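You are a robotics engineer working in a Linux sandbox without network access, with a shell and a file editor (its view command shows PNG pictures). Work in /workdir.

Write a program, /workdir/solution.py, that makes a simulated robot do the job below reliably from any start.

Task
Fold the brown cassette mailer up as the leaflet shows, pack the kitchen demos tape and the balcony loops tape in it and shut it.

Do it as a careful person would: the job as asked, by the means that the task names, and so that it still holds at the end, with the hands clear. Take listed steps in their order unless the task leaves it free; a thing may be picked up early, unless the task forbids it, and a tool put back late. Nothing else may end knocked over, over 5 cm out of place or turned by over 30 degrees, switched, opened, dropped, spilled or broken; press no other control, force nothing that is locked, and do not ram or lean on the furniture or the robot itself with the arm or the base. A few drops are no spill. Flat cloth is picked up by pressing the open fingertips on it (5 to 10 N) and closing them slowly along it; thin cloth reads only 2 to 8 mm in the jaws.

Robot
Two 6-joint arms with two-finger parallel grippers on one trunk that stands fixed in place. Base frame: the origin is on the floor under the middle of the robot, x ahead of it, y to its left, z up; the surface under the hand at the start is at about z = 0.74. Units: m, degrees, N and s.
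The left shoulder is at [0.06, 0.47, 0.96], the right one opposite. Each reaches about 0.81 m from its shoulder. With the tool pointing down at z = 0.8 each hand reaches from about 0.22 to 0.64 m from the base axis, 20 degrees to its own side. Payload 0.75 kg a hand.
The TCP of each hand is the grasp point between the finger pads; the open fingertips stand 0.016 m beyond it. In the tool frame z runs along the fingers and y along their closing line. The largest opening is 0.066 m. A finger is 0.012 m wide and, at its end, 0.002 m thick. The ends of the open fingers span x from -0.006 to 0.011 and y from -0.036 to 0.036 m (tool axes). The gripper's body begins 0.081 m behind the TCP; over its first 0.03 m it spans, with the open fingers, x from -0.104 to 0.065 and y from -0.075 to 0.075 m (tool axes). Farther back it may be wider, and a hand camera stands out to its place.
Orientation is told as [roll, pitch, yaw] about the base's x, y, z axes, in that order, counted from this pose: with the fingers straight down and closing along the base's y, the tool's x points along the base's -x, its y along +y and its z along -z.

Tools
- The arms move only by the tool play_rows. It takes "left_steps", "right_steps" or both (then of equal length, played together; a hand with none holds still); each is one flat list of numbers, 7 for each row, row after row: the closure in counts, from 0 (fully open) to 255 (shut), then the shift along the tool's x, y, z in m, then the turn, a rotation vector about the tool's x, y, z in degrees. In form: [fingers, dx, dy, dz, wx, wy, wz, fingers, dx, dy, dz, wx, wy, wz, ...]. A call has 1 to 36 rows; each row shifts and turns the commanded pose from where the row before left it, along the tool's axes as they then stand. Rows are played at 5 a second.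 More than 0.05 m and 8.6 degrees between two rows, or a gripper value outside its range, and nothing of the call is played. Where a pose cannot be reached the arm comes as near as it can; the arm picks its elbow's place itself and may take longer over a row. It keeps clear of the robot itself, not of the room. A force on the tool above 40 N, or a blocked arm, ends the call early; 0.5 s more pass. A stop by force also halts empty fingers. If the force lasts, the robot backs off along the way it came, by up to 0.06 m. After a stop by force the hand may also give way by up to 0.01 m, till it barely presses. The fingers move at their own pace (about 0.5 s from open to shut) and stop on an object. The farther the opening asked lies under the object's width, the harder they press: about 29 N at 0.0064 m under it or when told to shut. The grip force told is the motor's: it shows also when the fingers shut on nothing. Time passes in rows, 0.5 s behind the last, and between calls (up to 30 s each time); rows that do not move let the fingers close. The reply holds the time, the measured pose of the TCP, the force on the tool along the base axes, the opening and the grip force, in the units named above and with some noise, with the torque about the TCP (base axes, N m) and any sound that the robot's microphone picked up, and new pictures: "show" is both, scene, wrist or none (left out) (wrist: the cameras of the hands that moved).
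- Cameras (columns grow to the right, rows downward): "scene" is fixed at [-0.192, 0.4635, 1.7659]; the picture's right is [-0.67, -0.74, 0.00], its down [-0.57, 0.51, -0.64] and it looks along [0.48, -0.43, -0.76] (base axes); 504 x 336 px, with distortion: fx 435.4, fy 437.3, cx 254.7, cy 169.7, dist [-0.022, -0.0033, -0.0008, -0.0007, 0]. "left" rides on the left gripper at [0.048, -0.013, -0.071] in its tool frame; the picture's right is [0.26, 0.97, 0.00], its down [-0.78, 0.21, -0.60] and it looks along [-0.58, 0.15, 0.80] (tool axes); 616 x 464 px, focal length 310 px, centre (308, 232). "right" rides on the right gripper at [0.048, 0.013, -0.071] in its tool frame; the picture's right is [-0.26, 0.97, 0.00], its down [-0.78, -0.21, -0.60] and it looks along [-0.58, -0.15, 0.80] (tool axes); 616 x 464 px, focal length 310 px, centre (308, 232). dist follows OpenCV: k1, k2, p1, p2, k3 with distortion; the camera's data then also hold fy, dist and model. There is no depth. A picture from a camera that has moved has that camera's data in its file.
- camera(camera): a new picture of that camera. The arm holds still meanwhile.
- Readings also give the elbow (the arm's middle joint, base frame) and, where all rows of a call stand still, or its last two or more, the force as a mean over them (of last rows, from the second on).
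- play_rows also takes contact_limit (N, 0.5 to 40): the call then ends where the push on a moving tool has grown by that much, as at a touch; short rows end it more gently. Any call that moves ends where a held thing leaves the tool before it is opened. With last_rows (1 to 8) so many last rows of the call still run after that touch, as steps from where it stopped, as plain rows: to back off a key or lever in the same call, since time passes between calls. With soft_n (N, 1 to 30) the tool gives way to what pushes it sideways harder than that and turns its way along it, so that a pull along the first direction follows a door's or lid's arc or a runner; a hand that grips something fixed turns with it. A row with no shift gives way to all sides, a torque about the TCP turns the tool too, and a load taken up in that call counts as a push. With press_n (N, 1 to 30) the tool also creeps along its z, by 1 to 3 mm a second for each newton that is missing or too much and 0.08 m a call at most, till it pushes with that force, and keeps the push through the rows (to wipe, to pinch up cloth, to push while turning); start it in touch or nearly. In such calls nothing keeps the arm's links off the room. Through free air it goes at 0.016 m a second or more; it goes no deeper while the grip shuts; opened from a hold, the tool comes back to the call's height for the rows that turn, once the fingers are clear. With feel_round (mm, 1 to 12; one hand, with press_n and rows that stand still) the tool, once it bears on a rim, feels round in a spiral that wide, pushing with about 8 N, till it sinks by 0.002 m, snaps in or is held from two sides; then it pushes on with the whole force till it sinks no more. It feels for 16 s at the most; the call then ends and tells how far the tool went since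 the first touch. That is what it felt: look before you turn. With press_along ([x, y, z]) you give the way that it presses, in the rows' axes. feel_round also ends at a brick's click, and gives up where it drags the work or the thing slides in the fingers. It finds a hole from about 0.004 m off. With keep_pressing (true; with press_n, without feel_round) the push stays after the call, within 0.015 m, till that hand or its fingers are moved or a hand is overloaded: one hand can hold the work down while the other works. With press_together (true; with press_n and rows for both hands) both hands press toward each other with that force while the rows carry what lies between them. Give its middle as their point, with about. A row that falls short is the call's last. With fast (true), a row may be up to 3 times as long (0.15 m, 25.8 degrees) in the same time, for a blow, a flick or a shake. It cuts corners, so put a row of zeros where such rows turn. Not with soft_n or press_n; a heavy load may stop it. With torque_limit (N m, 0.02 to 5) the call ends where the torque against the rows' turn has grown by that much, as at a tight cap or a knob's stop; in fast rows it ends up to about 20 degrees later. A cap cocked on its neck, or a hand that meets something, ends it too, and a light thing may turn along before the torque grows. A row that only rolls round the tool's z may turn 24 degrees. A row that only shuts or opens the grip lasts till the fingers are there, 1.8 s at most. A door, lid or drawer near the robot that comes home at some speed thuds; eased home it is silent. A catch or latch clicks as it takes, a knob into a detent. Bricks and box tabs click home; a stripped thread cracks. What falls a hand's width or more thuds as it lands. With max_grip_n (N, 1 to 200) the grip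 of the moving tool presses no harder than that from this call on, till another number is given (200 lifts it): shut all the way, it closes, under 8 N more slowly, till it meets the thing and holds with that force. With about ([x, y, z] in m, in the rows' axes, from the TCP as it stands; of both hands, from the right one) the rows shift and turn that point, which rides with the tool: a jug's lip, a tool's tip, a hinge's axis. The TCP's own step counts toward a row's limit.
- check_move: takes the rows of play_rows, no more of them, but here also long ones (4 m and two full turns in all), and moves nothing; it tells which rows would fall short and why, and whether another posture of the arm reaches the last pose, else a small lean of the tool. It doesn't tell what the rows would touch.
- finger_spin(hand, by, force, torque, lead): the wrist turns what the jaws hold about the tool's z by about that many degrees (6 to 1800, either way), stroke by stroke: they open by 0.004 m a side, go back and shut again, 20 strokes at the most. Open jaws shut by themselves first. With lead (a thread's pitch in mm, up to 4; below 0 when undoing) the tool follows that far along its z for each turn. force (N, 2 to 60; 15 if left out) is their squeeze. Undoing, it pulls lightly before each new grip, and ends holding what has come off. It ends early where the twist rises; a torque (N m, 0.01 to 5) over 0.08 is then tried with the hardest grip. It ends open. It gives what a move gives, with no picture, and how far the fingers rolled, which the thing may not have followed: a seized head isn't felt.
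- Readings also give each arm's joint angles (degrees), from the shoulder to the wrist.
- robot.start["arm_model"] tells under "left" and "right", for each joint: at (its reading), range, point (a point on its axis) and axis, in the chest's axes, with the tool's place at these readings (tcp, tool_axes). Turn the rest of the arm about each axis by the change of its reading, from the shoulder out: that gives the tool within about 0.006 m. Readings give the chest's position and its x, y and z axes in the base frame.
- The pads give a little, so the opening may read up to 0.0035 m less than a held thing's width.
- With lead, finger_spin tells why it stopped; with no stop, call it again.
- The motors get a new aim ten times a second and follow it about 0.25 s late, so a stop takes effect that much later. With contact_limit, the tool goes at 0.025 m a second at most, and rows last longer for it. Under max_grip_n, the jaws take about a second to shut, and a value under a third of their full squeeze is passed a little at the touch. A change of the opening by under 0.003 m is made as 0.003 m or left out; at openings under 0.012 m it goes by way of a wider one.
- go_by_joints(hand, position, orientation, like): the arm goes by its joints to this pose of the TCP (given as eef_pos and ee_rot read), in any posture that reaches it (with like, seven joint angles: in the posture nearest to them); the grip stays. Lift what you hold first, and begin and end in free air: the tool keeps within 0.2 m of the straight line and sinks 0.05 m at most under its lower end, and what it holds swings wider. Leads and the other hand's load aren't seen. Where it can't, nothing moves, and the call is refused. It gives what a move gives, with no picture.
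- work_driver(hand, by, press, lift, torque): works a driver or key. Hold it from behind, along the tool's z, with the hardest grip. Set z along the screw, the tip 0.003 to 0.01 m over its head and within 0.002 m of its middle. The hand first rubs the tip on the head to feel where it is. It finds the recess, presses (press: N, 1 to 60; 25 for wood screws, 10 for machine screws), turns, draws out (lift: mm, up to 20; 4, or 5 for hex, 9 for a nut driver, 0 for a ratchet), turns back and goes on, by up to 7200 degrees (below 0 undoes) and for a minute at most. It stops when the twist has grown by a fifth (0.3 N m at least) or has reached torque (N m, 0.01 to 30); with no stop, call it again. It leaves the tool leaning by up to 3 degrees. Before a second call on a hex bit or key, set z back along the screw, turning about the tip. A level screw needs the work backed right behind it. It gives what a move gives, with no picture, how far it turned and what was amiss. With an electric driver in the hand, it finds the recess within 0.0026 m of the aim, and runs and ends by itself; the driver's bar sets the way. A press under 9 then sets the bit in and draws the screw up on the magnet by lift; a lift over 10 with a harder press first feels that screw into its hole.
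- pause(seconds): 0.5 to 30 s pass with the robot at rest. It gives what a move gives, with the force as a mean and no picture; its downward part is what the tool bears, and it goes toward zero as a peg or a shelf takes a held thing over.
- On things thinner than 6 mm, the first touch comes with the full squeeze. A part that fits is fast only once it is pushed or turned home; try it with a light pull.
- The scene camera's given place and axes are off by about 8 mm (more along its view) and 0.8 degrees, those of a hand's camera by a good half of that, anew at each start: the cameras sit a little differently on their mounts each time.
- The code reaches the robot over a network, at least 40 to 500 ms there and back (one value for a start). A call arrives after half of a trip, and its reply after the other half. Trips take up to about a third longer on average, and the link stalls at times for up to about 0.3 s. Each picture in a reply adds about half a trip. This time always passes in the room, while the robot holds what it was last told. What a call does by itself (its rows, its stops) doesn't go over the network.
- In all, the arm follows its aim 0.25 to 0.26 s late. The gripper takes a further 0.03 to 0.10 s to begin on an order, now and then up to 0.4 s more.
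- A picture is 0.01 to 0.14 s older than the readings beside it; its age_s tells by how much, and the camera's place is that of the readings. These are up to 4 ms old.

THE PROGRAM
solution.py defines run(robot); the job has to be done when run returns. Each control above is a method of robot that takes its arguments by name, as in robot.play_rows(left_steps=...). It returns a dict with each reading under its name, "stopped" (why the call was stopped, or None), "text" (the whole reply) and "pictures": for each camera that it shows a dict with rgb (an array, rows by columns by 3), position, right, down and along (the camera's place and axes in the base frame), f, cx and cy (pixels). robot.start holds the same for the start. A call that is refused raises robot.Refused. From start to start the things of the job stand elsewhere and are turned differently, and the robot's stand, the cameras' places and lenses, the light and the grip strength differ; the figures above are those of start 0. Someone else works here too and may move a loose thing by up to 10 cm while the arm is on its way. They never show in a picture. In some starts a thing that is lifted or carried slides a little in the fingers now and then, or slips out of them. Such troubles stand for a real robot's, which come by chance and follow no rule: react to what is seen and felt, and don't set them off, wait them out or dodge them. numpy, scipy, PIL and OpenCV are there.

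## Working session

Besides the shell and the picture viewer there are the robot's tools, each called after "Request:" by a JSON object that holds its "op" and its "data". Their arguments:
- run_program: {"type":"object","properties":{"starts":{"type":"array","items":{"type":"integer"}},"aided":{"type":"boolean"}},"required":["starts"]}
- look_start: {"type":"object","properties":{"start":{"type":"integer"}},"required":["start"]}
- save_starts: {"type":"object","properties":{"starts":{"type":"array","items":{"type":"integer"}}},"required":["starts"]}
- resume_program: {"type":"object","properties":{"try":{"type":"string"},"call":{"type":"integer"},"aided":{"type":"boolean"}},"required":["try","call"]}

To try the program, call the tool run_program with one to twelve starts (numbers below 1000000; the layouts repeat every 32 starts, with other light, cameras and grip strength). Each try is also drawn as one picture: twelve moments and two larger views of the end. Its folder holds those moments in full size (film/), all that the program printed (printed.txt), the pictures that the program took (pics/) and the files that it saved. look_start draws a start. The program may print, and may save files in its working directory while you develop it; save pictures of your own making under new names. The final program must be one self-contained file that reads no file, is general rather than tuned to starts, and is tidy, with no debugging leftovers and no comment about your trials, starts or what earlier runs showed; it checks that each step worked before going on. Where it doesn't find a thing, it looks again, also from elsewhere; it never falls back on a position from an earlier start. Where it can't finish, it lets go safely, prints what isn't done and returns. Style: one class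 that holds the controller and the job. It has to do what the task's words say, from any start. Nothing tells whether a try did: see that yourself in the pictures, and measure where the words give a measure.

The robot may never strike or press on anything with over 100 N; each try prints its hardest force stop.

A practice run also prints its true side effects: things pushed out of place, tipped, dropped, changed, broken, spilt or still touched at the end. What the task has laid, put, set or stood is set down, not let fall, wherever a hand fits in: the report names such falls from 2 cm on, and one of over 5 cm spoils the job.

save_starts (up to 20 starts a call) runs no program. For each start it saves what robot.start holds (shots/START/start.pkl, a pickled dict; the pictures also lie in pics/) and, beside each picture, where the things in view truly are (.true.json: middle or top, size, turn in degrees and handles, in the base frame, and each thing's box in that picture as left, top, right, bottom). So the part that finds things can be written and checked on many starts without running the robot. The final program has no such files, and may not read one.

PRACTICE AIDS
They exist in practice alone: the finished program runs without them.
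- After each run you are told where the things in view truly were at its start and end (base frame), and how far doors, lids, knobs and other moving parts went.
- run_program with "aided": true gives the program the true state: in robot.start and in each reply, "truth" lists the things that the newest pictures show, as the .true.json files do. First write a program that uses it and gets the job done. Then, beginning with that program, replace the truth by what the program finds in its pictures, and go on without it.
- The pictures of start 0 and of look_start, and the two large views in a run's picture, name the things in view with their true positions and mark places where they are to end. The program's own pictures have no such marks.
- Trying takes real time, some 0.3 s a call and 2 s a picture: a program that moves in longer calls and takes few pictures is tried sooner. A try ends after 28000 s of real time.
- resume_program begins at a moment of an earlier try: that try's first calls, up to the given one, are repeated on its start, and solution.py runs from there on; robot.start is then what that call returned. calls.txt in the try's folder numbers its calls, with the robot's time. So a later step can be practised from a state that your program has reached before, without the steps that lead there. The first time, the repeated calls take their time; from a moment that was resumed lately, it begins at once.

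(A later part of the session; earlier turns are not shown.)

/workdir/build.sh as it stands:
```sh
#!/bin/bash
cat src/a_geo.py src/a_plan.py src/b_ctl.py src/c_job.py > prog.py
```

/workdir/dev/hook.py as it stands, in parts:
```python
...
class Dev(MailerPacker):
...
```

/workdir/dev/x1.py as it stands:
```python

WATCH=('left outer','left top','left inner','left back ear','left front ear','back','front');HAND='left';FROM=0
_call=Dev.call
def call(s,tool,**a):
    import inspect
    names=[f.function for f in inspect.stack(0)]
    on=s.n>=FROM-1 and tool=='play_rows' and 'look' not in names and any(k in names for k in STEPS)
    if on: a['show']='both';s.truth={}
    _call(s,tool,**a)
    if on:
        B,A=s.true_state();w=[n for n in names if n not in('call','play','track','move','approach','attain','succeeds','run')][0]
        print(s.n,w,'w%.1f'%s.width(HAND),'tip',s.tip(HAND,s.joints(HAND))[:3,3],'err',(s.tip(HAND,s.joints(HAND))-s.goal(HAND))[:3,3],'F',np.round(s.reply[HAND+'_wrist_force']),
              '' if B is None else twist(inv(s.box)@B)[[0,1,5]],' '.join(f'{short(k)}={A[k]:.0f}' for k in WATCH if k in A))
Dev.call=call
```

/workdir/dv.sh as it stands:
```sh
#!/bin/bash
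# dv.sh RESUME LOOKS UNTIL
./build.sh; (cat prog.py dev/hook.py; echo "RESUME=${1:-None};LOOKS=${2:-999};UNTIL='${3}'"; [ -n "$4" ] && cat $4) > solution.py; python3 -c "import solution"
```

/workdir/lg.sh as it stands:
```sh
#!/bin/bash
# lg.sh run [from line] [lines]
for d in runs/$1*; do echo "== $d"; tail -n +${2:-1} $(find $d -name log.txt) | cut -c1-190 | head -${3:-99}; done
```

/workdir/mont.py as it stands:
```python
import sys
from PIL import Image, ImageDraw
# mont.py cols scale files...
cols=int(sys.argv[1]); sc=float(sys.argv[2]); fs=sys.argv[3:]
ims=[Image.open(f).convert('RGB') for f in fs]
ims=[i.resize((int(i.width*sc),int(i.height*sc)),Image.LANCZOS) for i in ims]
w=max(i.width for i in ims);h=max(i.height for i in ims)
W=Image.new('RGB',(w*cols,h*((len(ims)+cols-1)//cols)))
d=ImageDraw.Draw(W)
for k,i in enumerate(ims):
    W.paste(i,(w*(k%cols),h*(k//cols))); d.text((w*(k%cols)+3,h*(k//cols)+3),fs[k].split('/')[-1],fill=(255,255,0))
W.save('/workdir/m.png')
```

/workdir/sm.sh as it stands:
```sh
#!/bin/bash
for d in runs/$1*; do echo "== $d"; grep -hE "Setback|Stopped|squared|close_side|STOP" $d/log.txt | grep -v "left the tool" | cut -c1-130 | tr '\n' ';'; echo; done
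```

Request:
{"op": "run_program", "data": {"starts": [72,85,45,47,49,50,51,54], "aided": true}}

```text
start 72: the program ran to its end; ended at 1420 s after 506 calls; force stops 0; side effects: none; picture: runs/076_start72/film.png
truly, at the start (base frame, m): brown cassette mailer middle [0.314, 0.056, 0.741], turned -91.0 degrees; kitchen demos tape middle [0.448, -0.232, 0.784], turned -106.0 degrees; brown cassette mailer inside top [0.318, 0.055, 0.743], turned -91.0 degrees; balcony loops tape middle [0.426, -0.309, 0.784], turned -106.0 degrees; tape stand middle [0.437, -0.27, 0.753], turned -106.0 degrees; brown cassette mailer front wall middle [0.232, 0.057, 0.741], turned to 0.0 degrees (shut 90.0, open 0.0); brown cassette mailer left outer wall middle [0.316, 0.168, 0.741], turned to -0.0 degrees (shut 90.0, open 0.0); brown cassette mailer left front ear middle [0.236, 0.16, 0.741], turned to -0.0 degrees (shut 90.0, open 0.0); brown cassette mailer back wall middle [0.395, 0.054, 0.741], turned to -0.0 degrees (shut 90.0, open 0.0); brown cassette mailer left wall top middle [0.317, 0.2, 0.741], turned to 0.0 degrees (shut 90.0, open 0.0); brown cassette mailer right front ear middle [0.231, -0.045, 0.741], turned to -0.0 degrees (shut 90.0, open 0.0); brown cassette mailer right outer wall middle [0.311, -0.057, 0.741], turned to -0.0 degrees (shut 90.0, open 0.0); brown cassette mailer left back ear middle [0.396, 0.156, 0.741], turned to 0.0 degrees (shut 90.0, open 0.0); brown cassette mailer left inner wall middle [0.318, 0.232, 0.741], turned to 0.0 degrees (shut 90.0, open 0.0); blue synth plug middle [0.57, -0.405, 0.747], turned -90.0 degrees; brown cassette mailer right back ear middle [0.391, -0.049, 0.741], turned to 0.0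 degrees (shut 90.0, open 0.0)
truly, at the end (base frame, m): brown cassette mailer left wall top middle [0.378, 0.198, 0.8], turned to 89.6 degrees (shut 90.0, open 0.0); brown cassette mailer right wall top middle [0.349, 0.041, 0.799], turned to 91.2 degrees (shut 90.0, open 0.0); brown cassette mailer left lid wing middle [0.377, 0.188, 0.776], turned to 96.9 degrees (shut 90.0, open 0.0); brown cassette mailer left outer wall middle [0.379, 0.202, 0.771], turned to 89.5 degrees (shut 90.0, open 0.0); brown cassette mailer right lid wing middle [0.352, 0.052, 0.776], turned to 98.3 degrees (shut 90.0, open 0.0); brown cassette mailer left inner wall middle [0.377, 0.195, 0.771], turned to 89.7 degrees (shut 90.0, open 0.0); brown cassette mailer right outer wall middle [0.348, 0.037, 0.771], turned to 89.5 degrees (shut 90.0, open 0.0); brown cassette mailer right inner wall middle [0.349, 0.044, 0.771], turned to 88.1 degrees (shut 90.0, open 0.0); brown cassette mailer lid middle [0.364, 0.119, 0.797], turned to 91.4 degrees (shut 90.0, open 0.0); brown cassette mailer front wall middle [0.311, 0.129, 0.77], turned to 89.3 degrees (shut 90.0, open 0.0); brown cassette mailer tuck flap middle [0.314, 0.129, 0.769], turned to 88.1 degrees (shut 90.0, open 0.0); brown cassette mailer back wall middle [0.414, 0.11, 0.771], turned to 91.2 degrees (shut 90.0, open 0.0); tape stand middle [0.436, -0.272, 0.753], turned -106.0 degrees
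truly, parts that move: brown cassette mailer front wall turns from 90 (shut) to 0 (open) degrees: 0 at the start, 0 to 144.4 on the way, 89.3 at the end; brown cassette mailer left outer wall turns from 90 (shut) to 0 (open) degrees: -0 at the start, -0 to 90.4 on the way, 89.5 at the end; brown cassette mailer left front ear turns from 90 (shut) to 0 (open) degrees: -0 at the start, -27 to 143.4 on the way, 89.4 at the end; brown cassette mailer back wall turns from 90 (shut) to 0 (open) degrees: -0 at the start, -0.1 to 132.4 on the way, 91.2 at the end; brown cassette mailer left wall top turns from 90 (shut) to 0 (open) degrees: 0 at the start, -0.1 to 98.3 on the way, 89.6 at the end; brown cassette mailer right front ear turns from 90 (shut) to 0 (open) degrees: -0 at the start, -22.4 to 145.2 on the way, 89.4 at the end; brown cassette mailer right outer wall turns from 90 (shut) to 0 (open) degrees: -0 at the start, -0 to 90.5 on the way, 89.5 at the end; brown cassette mailer left back ear turns from 90 (shut) to 0 (open) degrees: 0 at the start, -22.2 to 148 on the way, 89.4 at the end
0 setbacks; Done: both tapes are packed and the mailer is shut.

start 85: the program ran to its end; ended at 1314 s after 502 calls; force stops 1, the hardest at 40 N; side effects: none; picture: runs/076_start85/film.png
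truly, at the start (base frame, m): brown cassette mailer middle [0.314, 0.203, 0.741], turned -70.0 degrees; kitchen demos tape middle [0.35, -0.066, 0.784], turned -93.0 degrees; brown cassette mailer inside top [0.318, 0.204, 0.743], turned -70.0 degrees; balcony loops tape middle [0.345, -0.146, 0.784], turned -93.0 degrees; brown cassette mailer left lid wing middle [0.435, 0.345, 0.741], turned to 0.0 degrees (shut 90.0, open 0.0); brown cassette mailer tuck flap middle [0.538, 0.283, 0.741], turned to -0.0 degrees (shut 90.0, open 0.0); brown cassette mailer lid middle [0.466, 0.258, 0.741], turned to -0.0 degrees (shut 90.0, open 0.0); brown cassette mailer left back ear middle [0.354, 0.327, 0.741], turned to 0.0 degrees (shut 90.0, open 0.0); brown cassette mailer back wall middle [0.391, 0.231, 0.741], turned to -0.0 degrees (shut 90.0, open 0.0); brown cassette mailer right lid wing middle [0.498, 0.17, 0.741], turned to 0.0 degrees (shut 90.0, open 0.0); mailer leaflet middle [0.738, 0.214, 0.873], turned -99.0 degrees; tape stand middle [0.347, -0.106, 0.753], turned -93.0 degrees; brown cassette mailer left outer wall middle [0.276, 0.309, 0.741], turned to -0.0 degrees (shut 90.0, open 0.0); brown cassette mailer right back ear middle [0.424, 0.133, 0.741], turned to 0.0 degrees (shut 90.0, open 0.0); brown cassette mailer right inner wall middle [0.374, 0.037, 0.741], turned to 0.0 degrees (shut 90.0, open 0.0); brown cassette mailer right front ear middle [0.273, 0.079, 0.741], turned to -0.0 degrees (shut 90.0, open 0.0)
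truly, at the end (base frame, m): brown cassette mailer middle [0.33, 0.142, 0.741], turned -102.0 degrees; kitchen demos tape middle [0.35, -0.066, 0.784], turned -93.0 degrees; brown cassette mailer inside top [0.334, 0.142, 0.743], turned -102.0 degrees; balcony loops tape middle [0.345, -0.146, 0.784], turned -93.0 degrees; brown cassette mailer right lid wing middle [0.403, 0.031, 0.842], turned to -0.3 degrees (shut 90.0, open 0.0); brown cassette mailer right inner wall middle [0.309, 0.047, 0.81], turned to 68.3 degrees (shut 90.0, open 0.0); brown cassette mailer tuck flap middle [0.451, 0.116, 0.912], turned to -0.0 degrees (shut 90.0, open 0.0); brown cassette mailer left lid wing middle [0.443, 0.213, 0.842], turned to -0.4 degrees (shut 90.0, open 0.0); brown cassette mailer right wall top middle [0.304, 0.025, 0.791], turned to 24.5 degrees (shut 90.0, open 0.0); brown cassette mailer lid middle [0.423, 0.122, 0.842], turned to -0.0 degrees (shut 90.0, open 0.0); brown cassette mailer left front ear middle [0.317, 0.233, 0.771], turned to 75.0 degrees (shut 90.0, open 0.0); brown cassette mailer right back ear middle [0.354, 0.051, 0.776], turned to 79.7 degrees (shut 90.0, open 0.0); brown cassette mailer left back ear middle [0.393, 0.221, 0.775], turned to 64.6 degrees (shut 90.0, open 0.0); brown cassette mailer right outer wall middle [0.308, 0.044, 0.764], turned to 51.9 degrees (shut 90.0, open 0.0); brown cassette mailer right front ear middle [0.282, 0.07, 0.771], turned to 87.3 degrees (shut 90.0, open 0.0); brown cassette mailer front wall middle [0.277, 0.154, 0.77], turned to 85.5 degrees (shut 90.0, open 0.0)
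truly, parts that move: brown cassette mailer left lid wing turns from 90 (shut) to 0 (open) degrees: 0 at the start, -0.4 to 0.4 on the way, -0.4 at the end; brown cassette mailer tuck flap turns from 90 (shut) to 0 (open) degrees: -0 at the start, -0 to -0 on the way, -0 at the end; brown cassette mailer lid turns from 90 (shut) to 0 (open) degrees: -0 at the start, -0.4 to 0.2 on the way, -0 at the end; brown cassette mailer left back ear turns from 90 (shut) to 0 (open) degrees: 0 at the start, -20.3 to 137.4 on the way, 64.6 at the end; brown cassette mailer back wall turns from 90 (shut) to 0 (open) degrees: -0 at the start, -0.1 to 133 on the way, 67.3 at the end; brown cassette mailer right lid wing turns from 90 (shut) to 0 (open) degrees: 0 at the start, -2.9 to 0.5 on the way, -0.3 at the end; brown cassette mailer left outer wall turns from 90 (shut) to 0 (open) degrees: -0 at the start, -0 to 24.6 on the way, 5.9 at the end; brown cassette mailer right back ear turns from 90 (shut) to 0 (open) degrees: 0 at the start, -5.8 to 133.9 on the way, 79.7 at the end
4 setbacks; stopped by hook

start 45: the program ran to its end; ended at 1532 s after 501 calls; force stops 0; side effects: none; picture: runs/076_start45/film.png
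truly, at the start (base frame, m): brown cassette mailer middle [0.303, 0.15, 0.741], turned -94.0 degrees; kitchen demos tape middle [0.406, -0.125, 0.784], turned -75.0 degrees; brown cassette mailer inside top [0.307, 0.15, 0.743], turned -94.0 degrees; balcony loops tape middle [0.426, -0.202, 0.784], turned -75.0 degrees; brown cassette mailer back wall middle [0.385, 0.145, 0.741], turned to -0.0 degrees (shut 90.0, open 0.0); brown cassette mailer left back ear middle [0.39, 0.248, 0.741], turned to 0.0 degrees (shut 90.0, open 0.0); brown cassette mailer lid middle [0.464, 0.14, 0.741], turned to -0.0 degrees (shut 90.0, open 0.0); brown cassette mailer left outer wall middle [0.31, 0.262, 0.741], turned to -0.0 degrees (shut 90.0, open 0.0); brown cassette mailer left lid wing middle [0.471, 0.233, 0.741], turned to 0.0 degrees (shut 90.0, open 0.0); brown cassette mailer left wall top middle [0.312, 0.295, 0.741], turned to 0.0 degrees (shut 90.0, open 0.0); brown cassette mailer right back ear middle [0.377, 0.042, 0.741], turned to 0.0 degrees (shut 90.0, open 0.0); brown cassette mailer right lid wing middle [0.459, 0.047, 0.741], turned to 0.0 degrees (shut 90.0, open 0.0); brown cassette mailer front wall middle [0.222, 0.155, 0.741], turned to -0.0 degrees (shut 90.0, open 0.0); brown cassette mailer left inner wall middle [0.314, 0.326, 0.741], turned to 0.0 degrees (shut 90.0, open 0.0); brown cassette mailer right outer wall middle [0.296, 0.038, 0.741], turned to -0.0 degrees (shut 90.0, open 0.0); brown cassette mailer left front ear middle [0.23, 0.258, 0.741], turned to -0.0 degrees (shut 90.0, open 0.0)
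truly, at the end (base frame, m): brown cassette mailer left wall top middle [0.381, 0.196, 0.8], turned to 89.1 degrees (shut 90.0, open 0.0); brown cassette mailer right wall top middle [0.349, 0.039, 0.8], turned to 84.7 degrees (shut 90.0, open 0.0); brown cassette mailer left lid wing middle [0.38, 0.185, 0.776], turned to 98.7 degrees (shut 90.0, open 0.0); brown cassette mailer left outer wall middle [0.382, 0.2, 0.771], turned to 89.5 degrees (shut 90.0, open 0.0); brown cassette mailer left inner wall middle [0.38, 0.193, 0.771], turned to 90.2 degrees (shut 90.0, open 0.0); brown cassette mailer right lid wing middle [0.352, 0.049, 0.776], turned to 95.2 degrees (shut 90.0, open 0.0); brown cassette mailer right outer wall middle [0.348, 0.036, 0.771], turned to 89.5 degrees (shut 90.0, open 0.0); brown cassette mailer right inner wall middle [0.35, 0.043, 0.772], turned to 94.6 degrees (shut 90.0, open 0.0); brown cassette mailer lid middle [0.366, 0.118, 0.797], turned to 91.4 degrees (shut 90.0, open 0.0); brown cassette mailer front wall middle [0.313, 0.128, 0.77], turned to 89.3 degrees (shut 90.0, open 0.0); brown cassette mailer tuck flap middle [0.316, 0.128, 0.769], turned to 88.1 degrees (shut 90.0, open 0.0); brown cassette mailer back wall middle [0.416, 0.108, 0.771], turned to 91.1 degrees (shut 90.0, open 0.0); tape stand middle [0.416, -0.164, 0.753], turned -75.0 degrees
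truly, parts that move: brown cassette mailer back wall turns from 90 (shut) to 0 (open) degrees: -0 at the start, -0 to 133.6 on the way, 91.1 at the end; brown cassette mailer left back ear turns from 90 (shut) to 0 (open) degrees: 0 at the start, -20.5 to 146.1 on the way, 89.4 at the end; brown cassette mailer lid turns from 90 (shut) to 0 (open) degrees: -0 at the start, -4.4 to 91.5 on the way, 91.4 at the end; brown cassette mailer left outer wall turns from 90 (shut) to 0 (open) degrees: -0 at the start, -0 to 90.4 on the way, 89.5 at the end; brown cassette mailer left lid wing turns from 90 (shut) to 0 (open) degrees: 0 at the start, -1.6 to 168.7 on the way, 98.7 at the end; brown cassette mailer left wall top turns from 90 (shut) to 0 (open) degrees: 0 at the start, 0 to 98.5 on the way, 89.1 at the end; brown cassette mailer right back ear turns from 90 (shut) to 0 (open) degrees: 0 at the start, -5.1 to 133.9 on the way, 89.5 at the end; brown cassette mailer right lid wing turns from 90 (shut) to 0 (open) degrees: 0 at the start, -3 to 159 on the way, 95.2 at the end
0 setbacks; Done: both tapes are packed and the mailer is shut.

start 47: the program ran to its end; ended at 1457 s after 514 calls; force stops 0; side effects: none; picture: runs/076_start47/film.png
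truly, at the start (base frame, m): brown cassette mailer middle [0.301, 0.057, 0.741], turned -89.0 degrees; kitchen demos tape middle [0.389, -0.227, 0.784], turned -93.0 degrees; brown cassette mailer inside top [0.305, 0.057, 0.743], turned -89.0 degrees; balcony loops tape middle [0.384, -0.307, 0.784], turned -93.0 degrees; tape stand middle [0.386, -0.267, 0.753], turned -93.0 degrees; brown cassette mailer right inner wall middle [0.303, -0.12, 0.741], turned to 0.0 degrees (shut 90.0, open 0.0); brown cassette mailer right wall top middle [0.303, -0.088, 0.741], turned to 0.0 degrees (shut 90.0, open 0.0); brown cassette mailer right outer wall middle [0.302, -0.056, 0.741], turned to -0.0 degrees (shut 90.0, open 0.0); brown cassette mailer right back ear middle [0.382, -0.045, 0.741], turned to 0.0 degrees (shut 90.0, open 0.0); brown cassette mailer front wall middle [0.22, 0.056, 0.741], turned to -0.0 degrees (shut 90.0, open 0.0); brown cassette mailer back wall middle [0.383, 0.058, 0.741], turned to -0.0 degrees (shut 90.0, open 0.0); brown cassette mailer left outer wall middle [0.3, 0.169, 0.741], turned to -0.0 degrees (shut 90.0, open 0.0); brown cassette mailer right front ear middle [0.222, -0.047, 0.741], turned to -0.0 degrees (shut 90.0, open 0.0); brown cassette mailer left front ear middle [0.22, 0.159, 0.741], turned to -0.0 degrees (shut 90.0, open 0.0); brown cassette mailer right lid wing middle [0.464, -0.035, 0.741], turned to 0.0 degrees (shut 90.0, open 0.0); brown cassette mailer left back ear middle [0.38, 0.161, 0.741], turned to 0.0 degrees (shut 90.0, open 0.0)
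truly, at the end (base frame, m): brown cassette mailer left wall top middle [0.365, 0.197, 0.8], turned to 90.3 degrees (shut 90.0, open 0.0); brown cassette mailer right wall top middle [0.338, 0.039, 0.8], turned to 86.2 degrees (shut 90.0, open 0.0); brown cassette mailer left lid wing middle [0.364, 0.188, 0.776], turned to 94.5 degrees (shut 90.0, open 0.0); brown cassette mailer left outer wall middle [0.366, 0.201, 0.771], turned to 89.5 degrees (shut 90.0, open 0.0); brown cassette mailer right lid wing middle [0.34, 0.049, 0.776], turned to 95.5 degrees (shut 90.0, open 0.0); brown cassette mailer left inner wall middle [0.364, 0.194, 0.771], turned to 89.0 degrees (shut 90.0, open 0.0); brown cassette mailer right outer wall middle [0.337, 0.036, 0.771], turned to 89.5 degrees (shut 90.0, open 0.0); brown cassette mailer right inner wall middle [0.338, 0.043, 0.771], turned to 93.1 degrees (shut 90.0, open 0.0); brown cassette mailer lid middle [0.352, 0.118, 0.797], turned to 91.4 degrees (shut 90.0, open 0.0); brown cassette mailer front wall middle [0.299, 0.127, 0.77], turned to 89.3 degrees (shut 90.0, open 0.0); brown cassette mailer tuck flap middle [0.302, 0.127, 0.769], turned to 88.1 degrees (shut 90.0, open 0.0); brown cassette mailer back wall middle [0.402, 0.109, 0.771], turned to 91.2 degrees (shut 90.0, open 0.0); tape stand middle [0.385, -0.27, 0.753], turned -93.0 degrees
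truly, parts that move: brown cassette mailer right inner wall turns from 90 (shut) to 0 (open) degrees: 0 at the start, -0.3 to 110 on the way, 93.1 at the end; brown cassette mailer right wall top turns from 90 (shut) to 0 (open) degrees: 0 at the start, 0 to 88.2 on the way, 86.2 at the end; brown cassette mailer right outer wall turns from 90 (shut) to 0 (open) degrees: -0 at the start, -0 to 90.5 on the way, 89.5 at the end; brown cassette mailer right back ear turns from 90 (shut) to 0 (open) degrees: 0 at the start, -5.7 to 134.2 on the way, 89.5 at the end; brown cassette mailer front wall turns from 90 (shut) to 0 (open) degrees: -0 at the start, -0 to 142.9 on the way, 89.3 at the end; brown cassette mailer back wall turns from 90 (shut) to 0 (open) degrees: -0 at the start, -0.1 to 132.9 on the way, 91.2 at the end; brown cassette mailer left outer wall turns from 90 (shut) to 0 (open) degrees: -0 at the start, -0 to 90.4 on the way, 89.5 at the end; brown cassette mailer right front ear turns from 90 (shut) to 0 (open) degrees: -0 at the start, -14.6 to 145 on the way, 89.4 at the end
0 setbacks; Done: both tapes are packed and the mailer is shut.

start 49: the program ran to its end; ended at 1154 s after 471 calls; force stops 0; side effects: none; picture: runs/076_start49/film.png
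truly, at the start (base frame, m): brown cassette mailer middle [0.285, 0.139, 0.741], turned -70.0 degrees; kitchen demos tape middle [0.367, -0.111, 0.784], turned -73.0 degrees; brown cassette mailer inside top [0.289, 0.14, 0.743], turned -70.0 degrees; balcony loops tape middle [0.391, -0.188, 0.784], turned -73.0 degrees; brown cassette mailer back wall middle [0.362, 0.166, 0.741], turned to -0.0 degrees (shut 90.0, open 0.0); tape stand middle [0.379, -0.149, 0.753], turned -73.0 degrees; brown cassette mailer left outer wall middle [0.247, 0.245, 0.741], turned to -0.0 degrees (shut 90.0, open 0.0); brown cassette mailer left back ear middle [0.326, 0.263, 0.741], turned to 0.0 degrees (shut 90.0, open 0.0); brown cassette mailer front wall middle [0.208, 0.112, 0.741], turned to 0.0 degrees (shut 90.0, open 0.0); brown cassette mailer right inner wall middle [0.344, -0.027, 0.741], turned to 0.0 degrees (shut 90.0, open 0.0); brown cassette mailer left wall top middle [0.236, 0.276, 0.741], turned to 0.0 degrees (shut 90.0, open 0.0); brown cassette mailer right front ear middle [0.244, 0.015, 0.741], turned to -0.0 degrees (shut 90.0, open 0.0); brown cassette mailer left front ear middle [0.175, 0.209, 0.741], turned to -0.0 degrees (shut 90.0, open 0.0); brown cassette mailer right wall top middle [0.334, 0.003, 0.741], turned to 0.0 degrees (shut 90.0, open 0.0); brown cassette mailer lid middle [0.437, 0.193, 0.741], turned to -0.0 degrees (shut 90.0, open 0.0); brown cassette mailer right back ear middle [0.395, 0.069, 0.741], turned to 0.0 degrees (shut 90.0, open 0.0)
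truly, at the end (base frame, m): brown cassette mailer middle [0.324, 0.112, 0.741], turned -105.0 degrees; kitchen demos tape middle [0.367, -0.111, 0.784], turned -73.0 degrees; brown cassette mailer inside top [0.328, 0.111, 0.743], turned -105.0 degrees; balcony loops tape middle [0.391, -0.188, 0.784], turned -73.0 degrees; brown cassette mailer right lid wing middle [0.391, -0.003, 0.842], turned to 5.3 degrees (shut 90.0, open 0.0); brown cassette mailer tuck flap middle [0.452, 0.077, 0.908], turned to -0.0 degrees (shut 90.0, open 0.0); brown cassette mailer right inner wall middle [0.299, 0.02, 0.807], turned to 74.1 degrees (shut 90.0, open 0.0); brown cassette mailer lid middle [0.417, 0.087, 0.841], turned to -8.4 degrees (shut 90.0, open 0.0); brown cassette mailer right wall top middle [0.292, -0.003, 0.791], turned to 25.7 degrees (shut 90.0, open 0.0); brown cassette mailer left lid wing middle [0.442, 0.177, 0.841], turned to 0.3 degrees (shut 90.0, open 0.0); brown cassette mailer right back ear middle [0.341, 0.02, 0.775], turned to 78.3 degrees (shut 90.0, open 0.0); brown cassette mailer left front ear middle [0.314, 0.201, 0.772], turned to 81.9 degrees (shut 90.0, open 0.0); brown cassette mailer right outer wall middle [0.297, 0.015, 0.764], turned to 51.9 degrees (shut 90.0, open 0.0); brown cassette mailer right front ear middle [0.27, 0.042, 0.772], turned to 84.7 degrees (shut 90.0, open 0.0); brown cassette mailer left back ear middle [0.389, 0.187, 0.775], turned to 65.6 degrees (shut 90.0, open 0.0); brown cassette mailer left inner wall middle [0.371, 0.282, 0.751], turned to 0.2 degrees (shut 90.0, open 0.0)
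truly, parts that move: brown cassette mailer back wall turns from 90 (shut) to 0 (open) degrees: -0 at the start, -0.1 to 131.8 on the way, 69.8 at the end; brown cassette mailer left outer wall turns from 90 (shut) to 0 (open) degrees: -0 at the start, -0 to 24.8 on the way, 5.9 at the end; brown cassette mailer left back ear turns from 90 (shut) to 0 (open) degrees: 0 at the start, -21.7 to 136.7 on the way, 65.6 at the end; brown cassette mailer front wall turns from 90 (shut) to 0 (open) degrees: 0 at the start, 0 to 144.6 on the way, 83 at the end; brown cassette mailer right inner wall turns from 90 (shut) to 0 (open) degrees: 0 at the start, 0 to 134.7 on the way, 74.1 at the end; brown cassette mailer left wall top turns from 90 (shut) to 0 (open) degrees: 0 at the start, -0.1 to 8.3 on the way, -0.1 at the end; brown cassette mailer right front ear turns from 90 (shut) to 0 (open) degrees: -0 at the start, -22.9 to 142.1 on the way, 84.7 at the end; brown cassette mailer left front ear turns from 90 (shut) to 0 (open) degrees: -0 at the start, -25.3 to 148.9 on the way, 81.9 at the end
4 setbacks; stopped by hook

start 50: the program ran to its end; ended at 1408 s after 505 calls; force stops 0; side effects: none; picture: runs/076_start50/film.png
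truly, at the start (base frame, m): brown cassette mailer middle [0.341, 0.133, 0.741], turned -87.0 degrees; kitchen demos tape middle [0.363, -0.178, 0.784], turned -75.0 degrees; brown cassette mailer inside top [0.345, 0.133, 0.743], turned -87.0 degrees; balcony loops tape middle [0.384, -0.255, 0.784], turned -75.0 degrees; brown cassette mailer back wall middle [0.423, 0.138, 0.741], turned to -0.0 degrees (shut 90.0, open 0.0); tape stand middle [0.374, -0.217, 0.753], turned -75.0 degrees; brown cassette mailer left back ear middle [0.415, 0.241, 0.741], turned to 0.0 degrees (shut 90.0, open 0.0); brown cassette mailer left outer wall middle [0.334, 0.245, 0.741], turned to -0.0 degrees (shut 90.0, open 0.0); brown cassette mailer lid middle [0.502, 0.143, 0.741], turned to -0.0 degrees (shut 90.0, open 0.0); brown cassette mailer right back ear middle [0.427, 0.035, 0.741], turned to 0.0 degrees (shut 90.0, open 0.0); brown cassette mailer front wall middle [0.26, 0.128, 0.741], turned to 0.0 degrees (shut 90.0, open 0.0); brown cassette mailer right outer wall middle [0.348, 0.021, 0.741], turned to -0.0 degrees (shut 90.0, open 0.0); brown cassette mailer left wall top middle [0.332, 0.278, 0.741], turned to 0.0 degrees (shut 90.0, open 0.0); brown cassette mailer left lid wing middle [0.497, 0.236, 0.741], turned to 0.0 degrees (shut 90.0, open 0.0); brown cassette mailer left front ear middle [0.255, 0.231, 0.741], turned to -0.0 degrees (shut 90.0, open 0.0); brown cassette mailer right lid wing middle [0.508, 0.05, 0.741], turned to 0.0 degrees (shut 90.0, open 0.0)
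truly, at the end (base frame, m): brown cassette mailer left wall top middle [0.367, 0.198, 0.8], turned to 86.9 degrees (shut 90.0, open 0.0); brown cassette mailer right wall top middle [0.343, 0.039, 0.799], turned to 90.5 degrees (shut 90.0, open 0.0); brown cassette mailer left lid wing middle [0.366, 0.187, 0.776], turned to 96.5 degrees (shut 90.0, open 0.0); brown cassette mailer left outer wall middle [0.367, 0.201, 0.771], turned to 89.5 degrees (shut 90.0, open 0.0); brown cassette mailer left inner wall middle [0.366, 0.194, 0.771], turned to 92.4 degrees (shut 90.0, open 0.0); brown cassette mailer right lid wing middle [0.346, 0.048, 0.776], turned to 94.8 degrees (shut 90.0, open 0.0); brown cassette mailer right outer wall middle [0.343, 0.035, 0.771], turned to 89.5 degrees (shut 90.0, open 0.0); brown cassette mailer right inner wall middle [0.344, 0.043, 0.771], turned to 88.8 degrees (shut 90.0, open 0.0); brown cassette mailer lid middle [0.355, 0.118, 0.797], turned to 91.3 degrees (shut 90.0, open 0.0); brown cassette mailer front wall middle [0.303, 0.126, 0.77], turned to 89.2 degrees (shut 90.0, open 0.0); brown cassette mailer tuck flap middle [0.306, 0.125, 0.769], turned to 88.2 degrees (shut 90.0, open 0.0); brown cassette mailer back wall middle [0.406, 0.111, 0.771], turned to 91.3 degrees (shut 90.0, open 0.0); tape stand middle [0.374, -0.218, 0.753], turned -75.0 degrees
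truly, parts that move: brown cassette mailer back wall turns from 90 (shut) to 0 (open) degrees: -0 at the start, -0 to 131.3 on the way, 91.3 at the end; brown cassette mailer left back ear turns from 90 (shut) to 0 (open) degrees: 0 at the start, -21.4 to 142 on the way, 89.4 at the end; brown cassette mailer left outer wall turns from 90 (shut) to 0 (open) degrees: -0 at the start, -0 to 90.4 on the way, 89.5 at the end; brown cassette mailer lid turns from 90 (shut) to 0 (open) degrees: -0 at the start, -4.2 to 91.4 on the way, 91.3 at the end; brown cassette mailer right back ear turns from 90 (shut) to 0 (open) degrees: 0 at the start, -7.7 to 130.9 on the way, 89.5 at the end; brown cassette mailer front wall turns from 90 (shut) to 0 (open) degrees: 0 at the start, 0 to 144.3 on the way, 89.2 at the end; brown cassette mailer right outer wall turns from 90 (shut) to 0 (open) degrees: -0 at the start, -0 to 90.5 on the way, 89.5 at the end; brown cassette mailer left wall top turns from 90 (shut) to 0 (open) degrees: 0 at the start, -0.1 to 97.9 on the way, 86.9 at the end
0 setbacks; Done: both tapes are packed and the mailer is shut.

start 51: the program ran to its end; ended at 1697 s after 617 calls; force stops 0; side effects: none; picture: runs/076_start51/film.png
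truly, at the start (base frame, m): brown cassette mailer middle [0.328, 0.07, 0.741], turned -113.0 degrees; kitchen demos tape middle [0.434, -0.173, 0.784], turned -87.0 degrees; brown cassette mailer inside top [0.331, 0.069, 0.743], turned -113.0 degrees; balcony loops tape middle [0.438, -0.253, 0.784], turned -87.0 degrees; brown cassette mailer left outer wall middle [0.371, 0.174, 0.741], turned to -0.0 degrees (shut 90.0, open 0.0); brown cassette mailer left front ear middle [0.294, 0.196, 0.741], turned to -0.0 degrees (shut 90.0, open 0.0); brown cassette mailer left wall top middle [0.384, 0.204, 0.741], turned to 0.0 degrees (shut 90.0, open 0.0); brown cassette mailer front wall middle [0.253, 0.102, 0.741], turned to 0.0 degrees (shut 90.0, open 0.0); brown cassette mailer left back ear middle [0.441, 0.134, 0.741], turned to 0.0 degrees (shut 90.0, open 0.0); brown cassette mailer left inner wall middle [0.396, 0.233, 0.741], turned to 0.0 degrees (shut 90.0, open 0.0); brown cassette mailer back wall middle [0.403, 0.039, 0.741], turned to -0.0 degrees (shut 90.0, open 0.0); brown cassette mailer right front ear middle [0.214, 0.007, 0.741], turned to -0.0 degrees (shut 90.0, open 0.0); brown cassette mailer right outer wall middle [0.284, -0.033, 0.741], turned to -0.0 degrees (shut 90.0, open 0.0); brown cassette mailer left lid wing middle [0.513, 0.093, 0.741], turned to 0.0 degrees (shut 90.0, open 0.0); brown cassette mailer right inner wall middle [0.259, -0.092, 0.741], turned to 0.0 degrees (shut 90.0, open 0.0); brown cassette mailer lid middle [0.477, 0.008, 0.741], turned to -0.0 degrees (shut 90.0, open 0.0)
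truly, at the end (base frame, m): brown cassette mailer right wall top middle [0.355, 0.026, 0.8], turned to 77.0 degrees (shut 90.0, open 0.0); brown cassette mailer left wall top middle [0.383, 0.184, 0.799], turned to 92.5 degrees (shut 90.0, open 0.0); brown cassette mailer right lid wing middle [0.358, 0.037, 0.776], turned to 97.2 degrees (shut 90.0, open 0.0); brown cassette mailer left lid wing middle [0.382, 0.173, 0.776], turned to 99.6 degrees (shut 90.0, open 0.0); brown cassette mailer right inner wall middle [0.356, 0.03, 0.773], turned to 102.1 degrees (shut 90.0, open 0.0); brown cassette mailer right outer wall middle [0.355, 0.023, 0.771], turned to 89.7 degrees (shut 90.0, open 0.0); brown cassette mailer left outer wall middle [0.384, 0.188, 0.771], turned to 89.5 degrees (shut 90.0, open 0.0); brown cassette mailer left inner wall middle [0.383, 0.181, 0.771], turned to 86.8 degrees (shut 90.0, open 0.0); brown cassette mailer lid middle [0.37, 0.105, 0.797], turned to 91.4 degrees (shut 90.0, open 0.0); brown cassette mailer front wall middle [0.317, 0.115, 0.77], turned to 89.3 degrees (shut 90.0, open 0.0); brown cassette mailer tuck flap middle [0.32, 0.114, 0.769], turned to 88.1 degrees (shut 90.0, open 0.0); brown cassette mailer back wall middle [0.42, 0.096, 0.771], turned to 91.2 degrees (shut 90.0, open 0.0); tape stand middle [0.436, -0.214, 0.753], turned -86.0 degrees; mailer leaflet middle [0.749, 0.117, 0.873], turned -95.0 degrees
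truly, parts that move: brown cassette mailer left outer wall turns from 90 (shut) to 0 (open) degrees: -0 at the start, -0 to 90.4 on the way, 89.5 at the end; brown cassette mailer left front ear turns from 90 (shut) to 0 (open) degrees: -0 at the start, -28.4 to 143.3 on the way, 89.4 at the end; brown cassette mailer left wall top turns from 90 (shut) to 0 (open) degrees: 0 at the start, -0.1 to 98.3 on the way, 92.5 at the end; brown cassette mailer front wall turns from 90 (shut) to 0 (open) degrees: 0 at the start, 0 to 143.2 on the way, 89.3 at the end; brown cassette mailer left back ear turns from 90 (shut) to 0 (open) degrees: 0 at the start, -21.3 to 146.6 on the way, 89.5 at the end; brown cassette mailer left inner wall turns from 90 (shut) to 0 (open) degrees: 0 at the start, -0.1 to 107.3 on the way, 86.8 at the end; brown cassette mailer back wall turns from 90 (shut) to 0 (open) degrees: -0 at the start, -0.1 to 133.6 on the way, 91.2 at the end; brown cassette mailer right front ear turns from 90 (shut) to 0 (open) degrees: -0 at the start, -14.4 to 145.7 on the way, 89.5 at the end
2 setbacks; Done: both tapes are packed and the mailer is shut.

start 54: the program ran to its end; ended at 1506 s after 506 calls; force stops 0; side effects: none; picture: runs/076_start54/film.png
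truly, at the start (base frame, m): brown cassette mailer middle [0.375, 0.14, 0.741], turned -84.0 degrees; kitchen demos tape middle [0.489, -0.126, 0.784], turned -89.0 degrees; brown cassette mailer inside top [0.379, 0.14, 0.743], turned -84.0 degrees; balcony loops tape middle [0.49, -0.206, 0.784], turned -89.0 degrees; brown cassette mailer left outer wall middle [0.363, 0.252, 0.741], turned to -0.0 degrees (shut 90.0, open 0.0); brown cassette mailer back wall middle [0.457, 0.149, 0.741], turned to -0.0 degrees (shut 90.0, open 0.0); brown cassette mailer front wall middle [0.295, 0.131, 0.741], turned to 0.0 degrees (shut 90.0, open 0.0); brown cassette mailer left back ear middle [0.444, 0.251, 0.741], turned to 0.0 degrees (shut 90.0, open 0.0); tape stand middle [0.489, -0.166, 0.753], turned -89.0 degrees; brown cassette mailer left front ear middle [0.285, 0.234, 0.741], turned to -0.0 degrees (shut 90.0, open 0.0); brown cassette mailer left wall top middle [0.36, 0.284, 0.741], turned to 0.0 degrees (shut 90.0, open 0.0); brown cassette mailer right outer wall middle [0.387, 0.028, 0.741], turned to -0.0 degrees (shut 90.0, open 0.0); brown cassette mailer left inner wall middle [0.356, 0.316, 0.741], turned to 0.0 degrees (shut 90.0, open 0.0); brown cassette mailer right inner wall middle [0.394, -0.036, 0.741], turned to 0.0 degrees (shut 90.0, open 0.0); brown cassette mailer right back ear middle [0.466, 0.046, 0.741], turned to 0.0 degrees (shut 90.0, open 0.0); brown cassette mailer lid middle [0.536, 0.157, 0.741], turned to -0.0 degrees (shut 90.0, open 0.0)
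truly, at the end (base frame, m): brown cassette mailer right wall top middle [0.34, 0.043, 0.799], turned to 91.7 degrees (shut 90.0, open 0.0); brown cassette mailer left wall top middle [0.37, 0.201, 0.8], turned to 88.3 degrees (shut 90.0, open 0.0); brown cassette mailer right lid wing middle [0.343, 0.054, 0.776], turned to 98.1 degrees (shut 90.0, open 0.0); brown cassette mailer right outer wall middle [0.339, 0.04, 0.771], turned to 89.5 degrees (shut 90.0, open 0.0); brown cassette mailer left lid wing middle [0.369, 0.191, 0.776], turned to 95.3 degrees (shut 90.0, open 0.0); brown cassette mailer right inner wall middle [0.34, 0.047, 0.771], turned to 87.6 degrees (shut 90.0, open 0.0); brown cassette mailer left outer wall middle [0.37, 0.204, 0.771], turned to 89.5 degrees (shut 90.0, open 0.0); brown cassette mailer left inner wall middle [0.369, 0.197, 0.771], turned to 91.0 degrees (shut 90.0, open 0.0); brown cassette mailer lid middle [0.355, 0.122, 0.797], turned to 91.5 degrees (shut 90.0, open 0.0); brown cassette mailer front wall middle [0.303, 0.132, 0.77], turned to 89.3 degrees (shut 90.0, open 0.0); brown cassette mailer tuck flap middle [0.306, 0.131, 0.769], turned to 88.1 degrees (shut 90.0, open 0.0); brown cassette mailer back wall middle [0.406, 0.112, 0.771], turned to 91.1 degrees (shut 90.0, open 0.0); tape stand middle [0.489, -0.167, 0.753], turned -89.0 degrees
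truly, parts that move: brown cassette mailer left outer wall turns from 90 (shut) to 0 (open) degrees: -0 at the start, -0.1 to 90.4 on the way, 89.5 at the end; brown cassette mailer back wall turns from 90 (shut) to 0 (open) degrees: -0 at the start, -0.2 to 132.1 on the way, 91.1 at the end; brown cassette mailer front wall turns from 90 (shut) to 0 (open) degrees: 0 at the start, 0 to 144.5 on the way, 89.3 at the end; brown cassette mailer left back ear turns from 90 (shut) to 0 (open) degrees: 0 at the start, -21.5 to 141.6 on the way, 89.5 at the end; brown cassette mailer left front ear turns from 90 (shut) to 0 (open) degrees: -0 at the start, -28.4 to 148.1 on the way, 89.4 at the end; brown cassette mailer left wall top turns from 90 (shut) to 0 (open) degrees: 0 at the start, 0 to 98.3 on the way, 88.3 at the end; brown cassette mailer right outer wall turns from 90 (shut) to 0 (open) degrees: -0 at the start, -0 to 90.5 on the way, 89.5 at the end; brown cassette mailer left inner wall turns from 90 (shut) to 0 (open) degrees: 0 at the start, 0 to 108.8 on the way, 91 at the end
0 setbacks; Done: both tapes are packed and the mailer is shut.
```

```bash
cd /workdir && ./sm.sh 076
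```

```text
== runs/076_start45
  squared fr=86 ba=93 lbe=75 lfe=84;  close_side calls 15;  close_side calls 10;
== runs/076_start47
  squared fr=85 ba=93 lbe=75 lfe=88;  close_side calls 15;  close_side calls 10;
== runs/076_start49
  squared fr=87 ba=92 lbe=79 lfe=89;Setback: the right inner wall did not click home;  squared fr=84 ba=90 lbe=64 lfe=89;Setback: the right inner wall did not click home;  squared fr=87 ba=93 lbe=64 lfe=85;Setback: the right inner wall did not click home;  squared fr=82 ba=93 lbe=69 lfe=89;Setback: the right inner wall did not click home;
== runs/076_start50
  squared fr=86 ba=92 lbe=79 lfe=90;  close_side calls 20;  close_side calls 10;
== runs/076_start51
  squared fr=85 ba=93 lbe=77 lfe=84;Setback: the right inner wall did not click home;  close_side calls 10;Setback: the right hand does not hold the balcony loops tape: it is 0.0 mm open;
== runs/076_start54
  squared fr=87 ba=93 lbe=73 lfe=89;  close_side calls 15;  close_side calls 10;
== runs/076_start72
  squared fr=86 ba=92 lbe=79 lfe=83;  close_side calls 10;  close_side calls 11;
== runs/076_start85
  squared fr=86 ba=92 lbe=80 lfe=86;Setback: the right inner wall did not click home;  squared fr=86 ba=93 lbe=63 lfe=78;Setback: the right inner wall did not click home;  squared fr=86 ba=92 lbe=64 lfe=70;Setback: the right inner wall did not click home;  squared fr=79 ba=89 lbe=64 lfe=70;  490 STOP stopped in row 9 (right hand): the force on the tool passed its limit at 40 N (t;Setback: stopped in row 9 (right hand): the force on the tool passed its limit at 40 N (the readings are from after the stop); the;
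```

```bash
cd /workdir && for s in 49 85 51; do grep -B1 -A3 -m1 squared runs/076_start$s/log.txt | cut -c1-190; done; grep -A3 balcony runs/076_start51/log.txt | cut -c1-150 | head -8
```

```text
249 t719 box 339,126,-5 e[ 7.8 -3.6 -0.7] q0.85 c1 fr=87/87 ba=63/63 lfe=75/89 lo=0/11 ro=51/51 rt=27/27 ri=1/1
  squared fr=87 ba=92 lbe=79 lfe=89
  261 STOP stopped in row 10 (right hand): the held thing left the tool; the commanded pose
Setback: the right inner wall did not click home
306 t829 box 339,117,-9 e[ 7.8 -3.2 -0.2] q0.70 c1 fr=84 ba=70 li=0/-8 lfe=17/89 lbe=85/66 ro=50/50 rt=43/41 ri=70/72
263 t792 box 338,128,-5 e[ 4.9 -2.6  0.1] q0.83 c1 fr=86/86 ba=62/62 lfe=88/86 lbe=86/80 lo=0/10 ro=51/51 rt=26/23 ri=-2/1
  squared fr=86 ba=92 lbe=80 lfe=86
Setback: the right inner wall did not click home
321 t920 box 309,113,-22 e[ 5.8 -1.4 -0.2] q0.74 c1 fr=84 ba=72 lfe=33/78 lbe=86/64 ro=52/52 rt=51/41 ri=38/67
340 t962 box 337,124,-5 e[ 5.  -2.6  0.6] q0.76 c1 fr=86/86 ba=71/71 lfe=44/78 lbe=85/65 lo=0/8 ro=52/52 rt=50/41 ri=38/67
318 t923 box 340,127,-5 e[-11.8   7.7   0.2] q0.87 c1 fr=86/85 ba=65/65 lfe=79/84 lbe=85/78 lo=0/10 rfe=81/87 ro=51/51 rt=27/28 ri=3/2
  squared fr=85 ba=93 lbe=77 lfe=84
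  330 STOP stopped in row 10 (right hand): the held thing left the tool; the commanded pose
Setback: the right inner wall did not click home
376 t1045 box 345,114,-6 e[-10.9   7.4   0. ] q0.81 c1 fr=83 ba=85 lfe=79/72 lbe=85/63 rfe=81/90 rbe=83/89 ro=92/90 rt=90/74 ri=90/105
  476 balcony loops tape [ 434.  -243.5] 3.5 ([0.438, -0.254, 0.784], 4.0)
  485 STOP stopped in row 5 (right hand): the held thing left the tool; the commanded pose 
Setback: the right hand does not hold the balcony loops tape: it is 0.0 mm open
495 t1326 box 359,123,-10 e[-11.6   6.8   0.2] q0.89 c0 rfe=84/90 rbe=83/90 rt=90/77 ri=90/102
  lies [13.  1.] -90 [5. 2.] [14.1  0.5 11. ]
  500 balcony loops tape [ 434.1 -242.9] 3.8 ([0.439, -0.253, 0.784], 4.0)
524 t1382 box 359,122,-10 e[-12.1   6.4   0.2] q0.88 c0 rfe=84/90 rbe=83/90 rt=90/77 ri=90/102
  lies [-19.5   3. ] -90 [ -9. -67.] [13.1  0.3 11. ]
```

```bash
cd /workdir && (echo "FIRST=4;STEPS=('close_side','reach_side')"; cat dev/x1.py; cat <<'E'
WATCH=('right outer','right top','right inner','right back ear','right front ear','back','front');HAND='right'
_p=Dev.press
def press(s,h,down,*a,**k):
    if down==26:
        s.wipes=getattr(s,'wipes',0)+1
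        if s.wipes>1: raise Stop
    _p(s,h,down,*a,**k)
Dev.press=press
E
) > /tmp/tr.py; ./dv.sh "('076_start49',249)" 20 "" /tmp/tr.py
```

```text
(no output)
```

Request:
{"op": "resume_program", "data": {"try": "076_start49", "call": 249, "aided": true}}

```text
start 49: the program ran to its end; ended at 771 s after 21 calls; force stops 0; side effects: tape mailer right side is still touched; tape mailer right inner is still touched; tape mailer left back ear is still touched; picture: runs/077_start49/film.png
truly, at the start (base frame, m): brown cassette mailer middle [0.285, 0.139, 0.741], turned -70.0 degrees; kitchen demos tape middle [0.367, -0.111, 0.784], turned -73.0 degrees; brown cassette mailer inside top [0.289, 0.14, 0.743], turned -70.0 degrees; balcony loops tape middle [0.391, -0.188, 0.784], turned -73.0 degrees; brown cassette mailer back wall middle [0.362, 0.166, 0.741], turned to -0.0 degrees (shut 90.0, open 0.0); tape stand middle [0.379, -0.149, 0.753], turned -73.0 degrees; brown cassette mailer left outer wall middle [0.247, 0.245, 0.741], turned to -0.0 degrees (shut 90.0, open 0.0); brown cassette mailer left back ear middle [0.326, 0.263, 0.741], turned to 0.0 degrees (shut 90.0, open 0.0); brown cassette mailer front wall middle [0.208, 0.112, 0.741], turned to 0.0 degrees (shut 90.0, open 0.0); brown cassette mailer right inner wall middle [0.344, -0.027, 0.741], turned to 0.0 degrees (shut 90.0, open 0.0); brown cassette mailer left wall top middle [0.236, 0.276, 0.741], turned to 0.0 degrees (shut 90.0, open 0.0); brown cassette mailer right front ear middle [0.244, 0.015, 0.741], turned to -0.0 degrees (shut 90.0, open 0.0); brown cassette mailer left front ear middle [0.175, 0.209, 0.741], turned to -0.0 degrees (shut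 90.0, open 0.0); brown cassette mailer right wall top middle [0.334, 0.003, 0.741], turned to 0.0 degrees (shut 90.0, open 0.0); brown cassette mailer lid middle [0.437, 0.193, 0.741], turned to -0.0 degrees (shut 90.0, open 0.0); brown cassette mailer right back ear middle [0.395, 0.069, 0.741], turned to 0.0 degrees (shut 90.0, open 0.0)
truly, at the end (base frame, m): brown cassette mailer middle [0.331, 0.131, 0.744], turned -95.0 degrees; kitchen demos tape middle [0.367, -0.111, 0.784], turned -73.0 degrees; brown cassette mailer inside top [0.335, 0.131, 0.745], turned -95.0 degrees; balcony loops tape middle [0.391, -0.188, 0.784], turned -73.0 degrees; brown cassette mailer right inner wall middle [0.325, 0.055, 0.776], turned to 104.4 degrees (shut 90.0, open 0.0); brown cassette mailer right outer wall middle [0.324, 0.049, 0.774], turned to 89.8 degrees (shut 90.0, open 0.0); brown cassette mailer right wall top middle [0.325, 0.053, 0.804], turned to 75.9 degrees (shut 90.0, open 0.0); brown cassette mailer left back ear middle [0.37, 0.218, 0.77], turned to 67.7 degrees (shut 90.0, open 0.0); brown cassette mailer left front ear middle [0.307, 0.215, 0.772], turned to 88.6 degrees (shut 90.0, open 0.0); brown cassette mailer left outer wall middle [0.341, 0.243, 0.745], turned to 6.6 degrees (shut 90.0, open 0.0); brown cassette mailer left lid wing middle [0.395, 0.222, 0.851], turned to 0.3 degrees (shut 90.0, open 0.0); brown cassette mailer front wall middle [0.277, 0.137, 0.773], turned to 85.9 degrees (shut 90.0, open 0.0); brown cassette mailer right lid wing middle [0.379, 0.036, 0.854], turned to -0.6 degrees (shut 90.0, open 0.0); brown cassette mailer left inner wall middle [0.346, 0.307, 0.752], turned to 0.8 degrees (shut 90.0, open 0.0); brown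 cassette mailer back wall middle [0.384, 0.128, 0.772], turned to 89.4 degrees (shut 90.0, open 0.0); brown cassette mailer lid middle [0.387, 0.129, 0.852], turned to -1.6 degrees (shut 90.0, open 0.0)
truly, parts that move: brown cassette mailer back wall turns from 90 (shut) to 0 (open) degrees: -0 at the start, -0.1 to 131.8 on the way, 89.4 at the end; brown cassette mailer left outer wall turns from 90 (shut) to 0 (open) degrees: -0 at the start, -0 to 24.8 on the way, 6.6 at the end; brown cassette mailer left back ear turns from 90 (shut) to 0 (open) degrees: 0 at the start, -21.7 to 136.7 on the way, 67.7 at the end; brown cassette mailer front wall turns from 90 (shut) to 0 (open) degrees: 0 at the start, 0 to 144.6 on the way, 85.9 at the end; brown cassette mailer right inner wall turns from 90 (shut) to 0 (open) degrees: 0 at the start, 0 to 109.8 on the way, 104.4 at the end; brown cassette mailer left wall top turns from 90 (shut) to 0 (open) degrees: 0 at the start, -0.1 to 8.3 on the way, 0.8 at the end; brown cassette mailer right front ear turns from 90 (shut) to 0 (open) degrees: -0 at the start, -22.9 to 142.1 on the way, 84.8 at the end; brown cassette mailer left front ear turns from 90 (shut) to 0 (open) degrees: -0 at the start, -25.3 to 148.9 on the way, 88.6 at the end
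0 setbacks; stopped by hook
```

```bash
cd /workdir && ./lg.sh 077; ls runs/077_start49/pics | grep right.png | tr '\n' ' '
```

```text
== runs/077_start49
  squared fr=87 ba=92 lbe=79 lfe=89
256 swing w0.0 tip [  -7.4 -169.8  156.1] err [-0.9 -3.   2.4] F [-3. -4.  1.] [-5.9  3.6 -0.3] rt=27 ri=1 ba=92 fr=87
257 reach_side w0.0 tip [  -7.  -151.    80.4] err [-0.5 -1.2  3. ] F [-2. -4.  1.] [-5.9  3.6 -0.3] ro=48 rt=27 ri=1 rbe=88 ba=92
258 roll_over w60.8 tip [ -7.6 -66.1  65.2] err [1.5 0.9 8.2] F [-1. -7.  4.] [-6.7 13.6 -2.3] ro=84 rt=68 ri=12 rbe=89 ba=92 fr=86
259 roll_over w36.1 tip [ -4.9 -66.6  36.3] err [ 1.   4.  12.2] F [-2. -4.  3.] [-7.4 10.5 -2.3] ro=86 rt=49 ri=93 rbe=89 ba=92 fr=86
260 close_side w27.7 tip [ -5.5 -64.2  26.9] err [ 0.5  7.1 23.4] F [-2. -3. 19.] [-7.4 10.5 -2.3] ro=88 rt=47 ri=104 rbe=89 ba=91 fr=86
  261 STOP stopped in row 4 (right hand): the held thing left the tool; the commanded pose 
261 close_side w12.3 tip [ -7.7 -79.    3.7] err [-1.7  2.8 -0.3] F [-1. -2.  0.] [-7.9  4.5 -1.3] ro=90 rt=70 ri=110 rbe=90 ba=91 fr=86
262 close_side w8.4 tip [ -5.4 -80.6   5. ] err [0.6 1.2 1. ] F [-3. -7. -0.] [-6.7  1.6 -0.3] ro=90 rt=70 ri=110 ba=91 fr=86
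263 close_side w16.0 tip [ -3.7 -76.3  11.2] err [2.3 3.5 7.2] F [ 1. -1.  1.] [-5.8  2.6 -0.3] ro=90 rt=68 ri=105 ba=91 fr=86
264 close_side w16.0 tip [ -4.2 -78.2  22.4] err [1.8 1.6 0.4] F [-1.  1. -2.] [-6.6  0.6 -0.3] ro=90 rt=68 ri=105 ba=91 fr=86
265 close_side w9.8 tip [ -4.6 -77.7  24.3] err [1.4 2.1 2.3] F [3. 5. 0.] [-6.8  2.6 -0.3] ro=90 rt=70 ri=110 ba=91 fr=86
266 close_side w9.0 tip [ -8.3 -85.    2. ] err [-2.3 -5.2 -2. ] F [-3. -8. 21.] [-10.4  -2.8  -0.3] ro=90 rt=74 ri=107 ba=90 fr=86
267 close_side w8.7 tip [ -6.7 -80.9   7. ] err [-0.7 -1.1 -1. ] F [-1. -2.  0.] [-7.7  1.5 -0.3] ro=90 rt=73 ri=107 ba=90 fr=86
268 close_side w15.7 tip [ -4.8 -77.6   7.3] err [1.2 2.2 3.3] F [2. 2. 0.] [-7.7  1.5 -0.3] ro=90 rt=72 ri=107 ba=90 fr=86
269 close_side w15.7 tip [ -5.2 -78.5  23.8] err [0.8 1.3 1.8] F [ 1. -0. -4.] [-7.7  1.5 -0.3] ro=90 rt=72 ri=107 ba=90 fr=86
270 close_side w8.7 tip [ -4.7 -77.   29.7] err [1.3 2.8 7.7] F [-0. -2. -3.] [-7.9  4.5 -0.3] ro=90 rt=76 ri=104 ba=89 fr=86
stopped by hook
293_right.png 301_right.png 302_right.png 303_right.png 304_right.png 305_right.png 306_right.png 307_right.png 308_right.png 309_right.png 310_right.png 311_right.png 312_right.png 313_right.png 314_right.png 315_right.png 
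```

```bash
cd /workdir && P=runs/077_start49/pics; python3 mont.py 3 .7 $P/303_right.png $P/304_right.png $P/305_right.png $P/307_right.png $P/311_right.png $P/315_right.png
```

```text
(no output)
```

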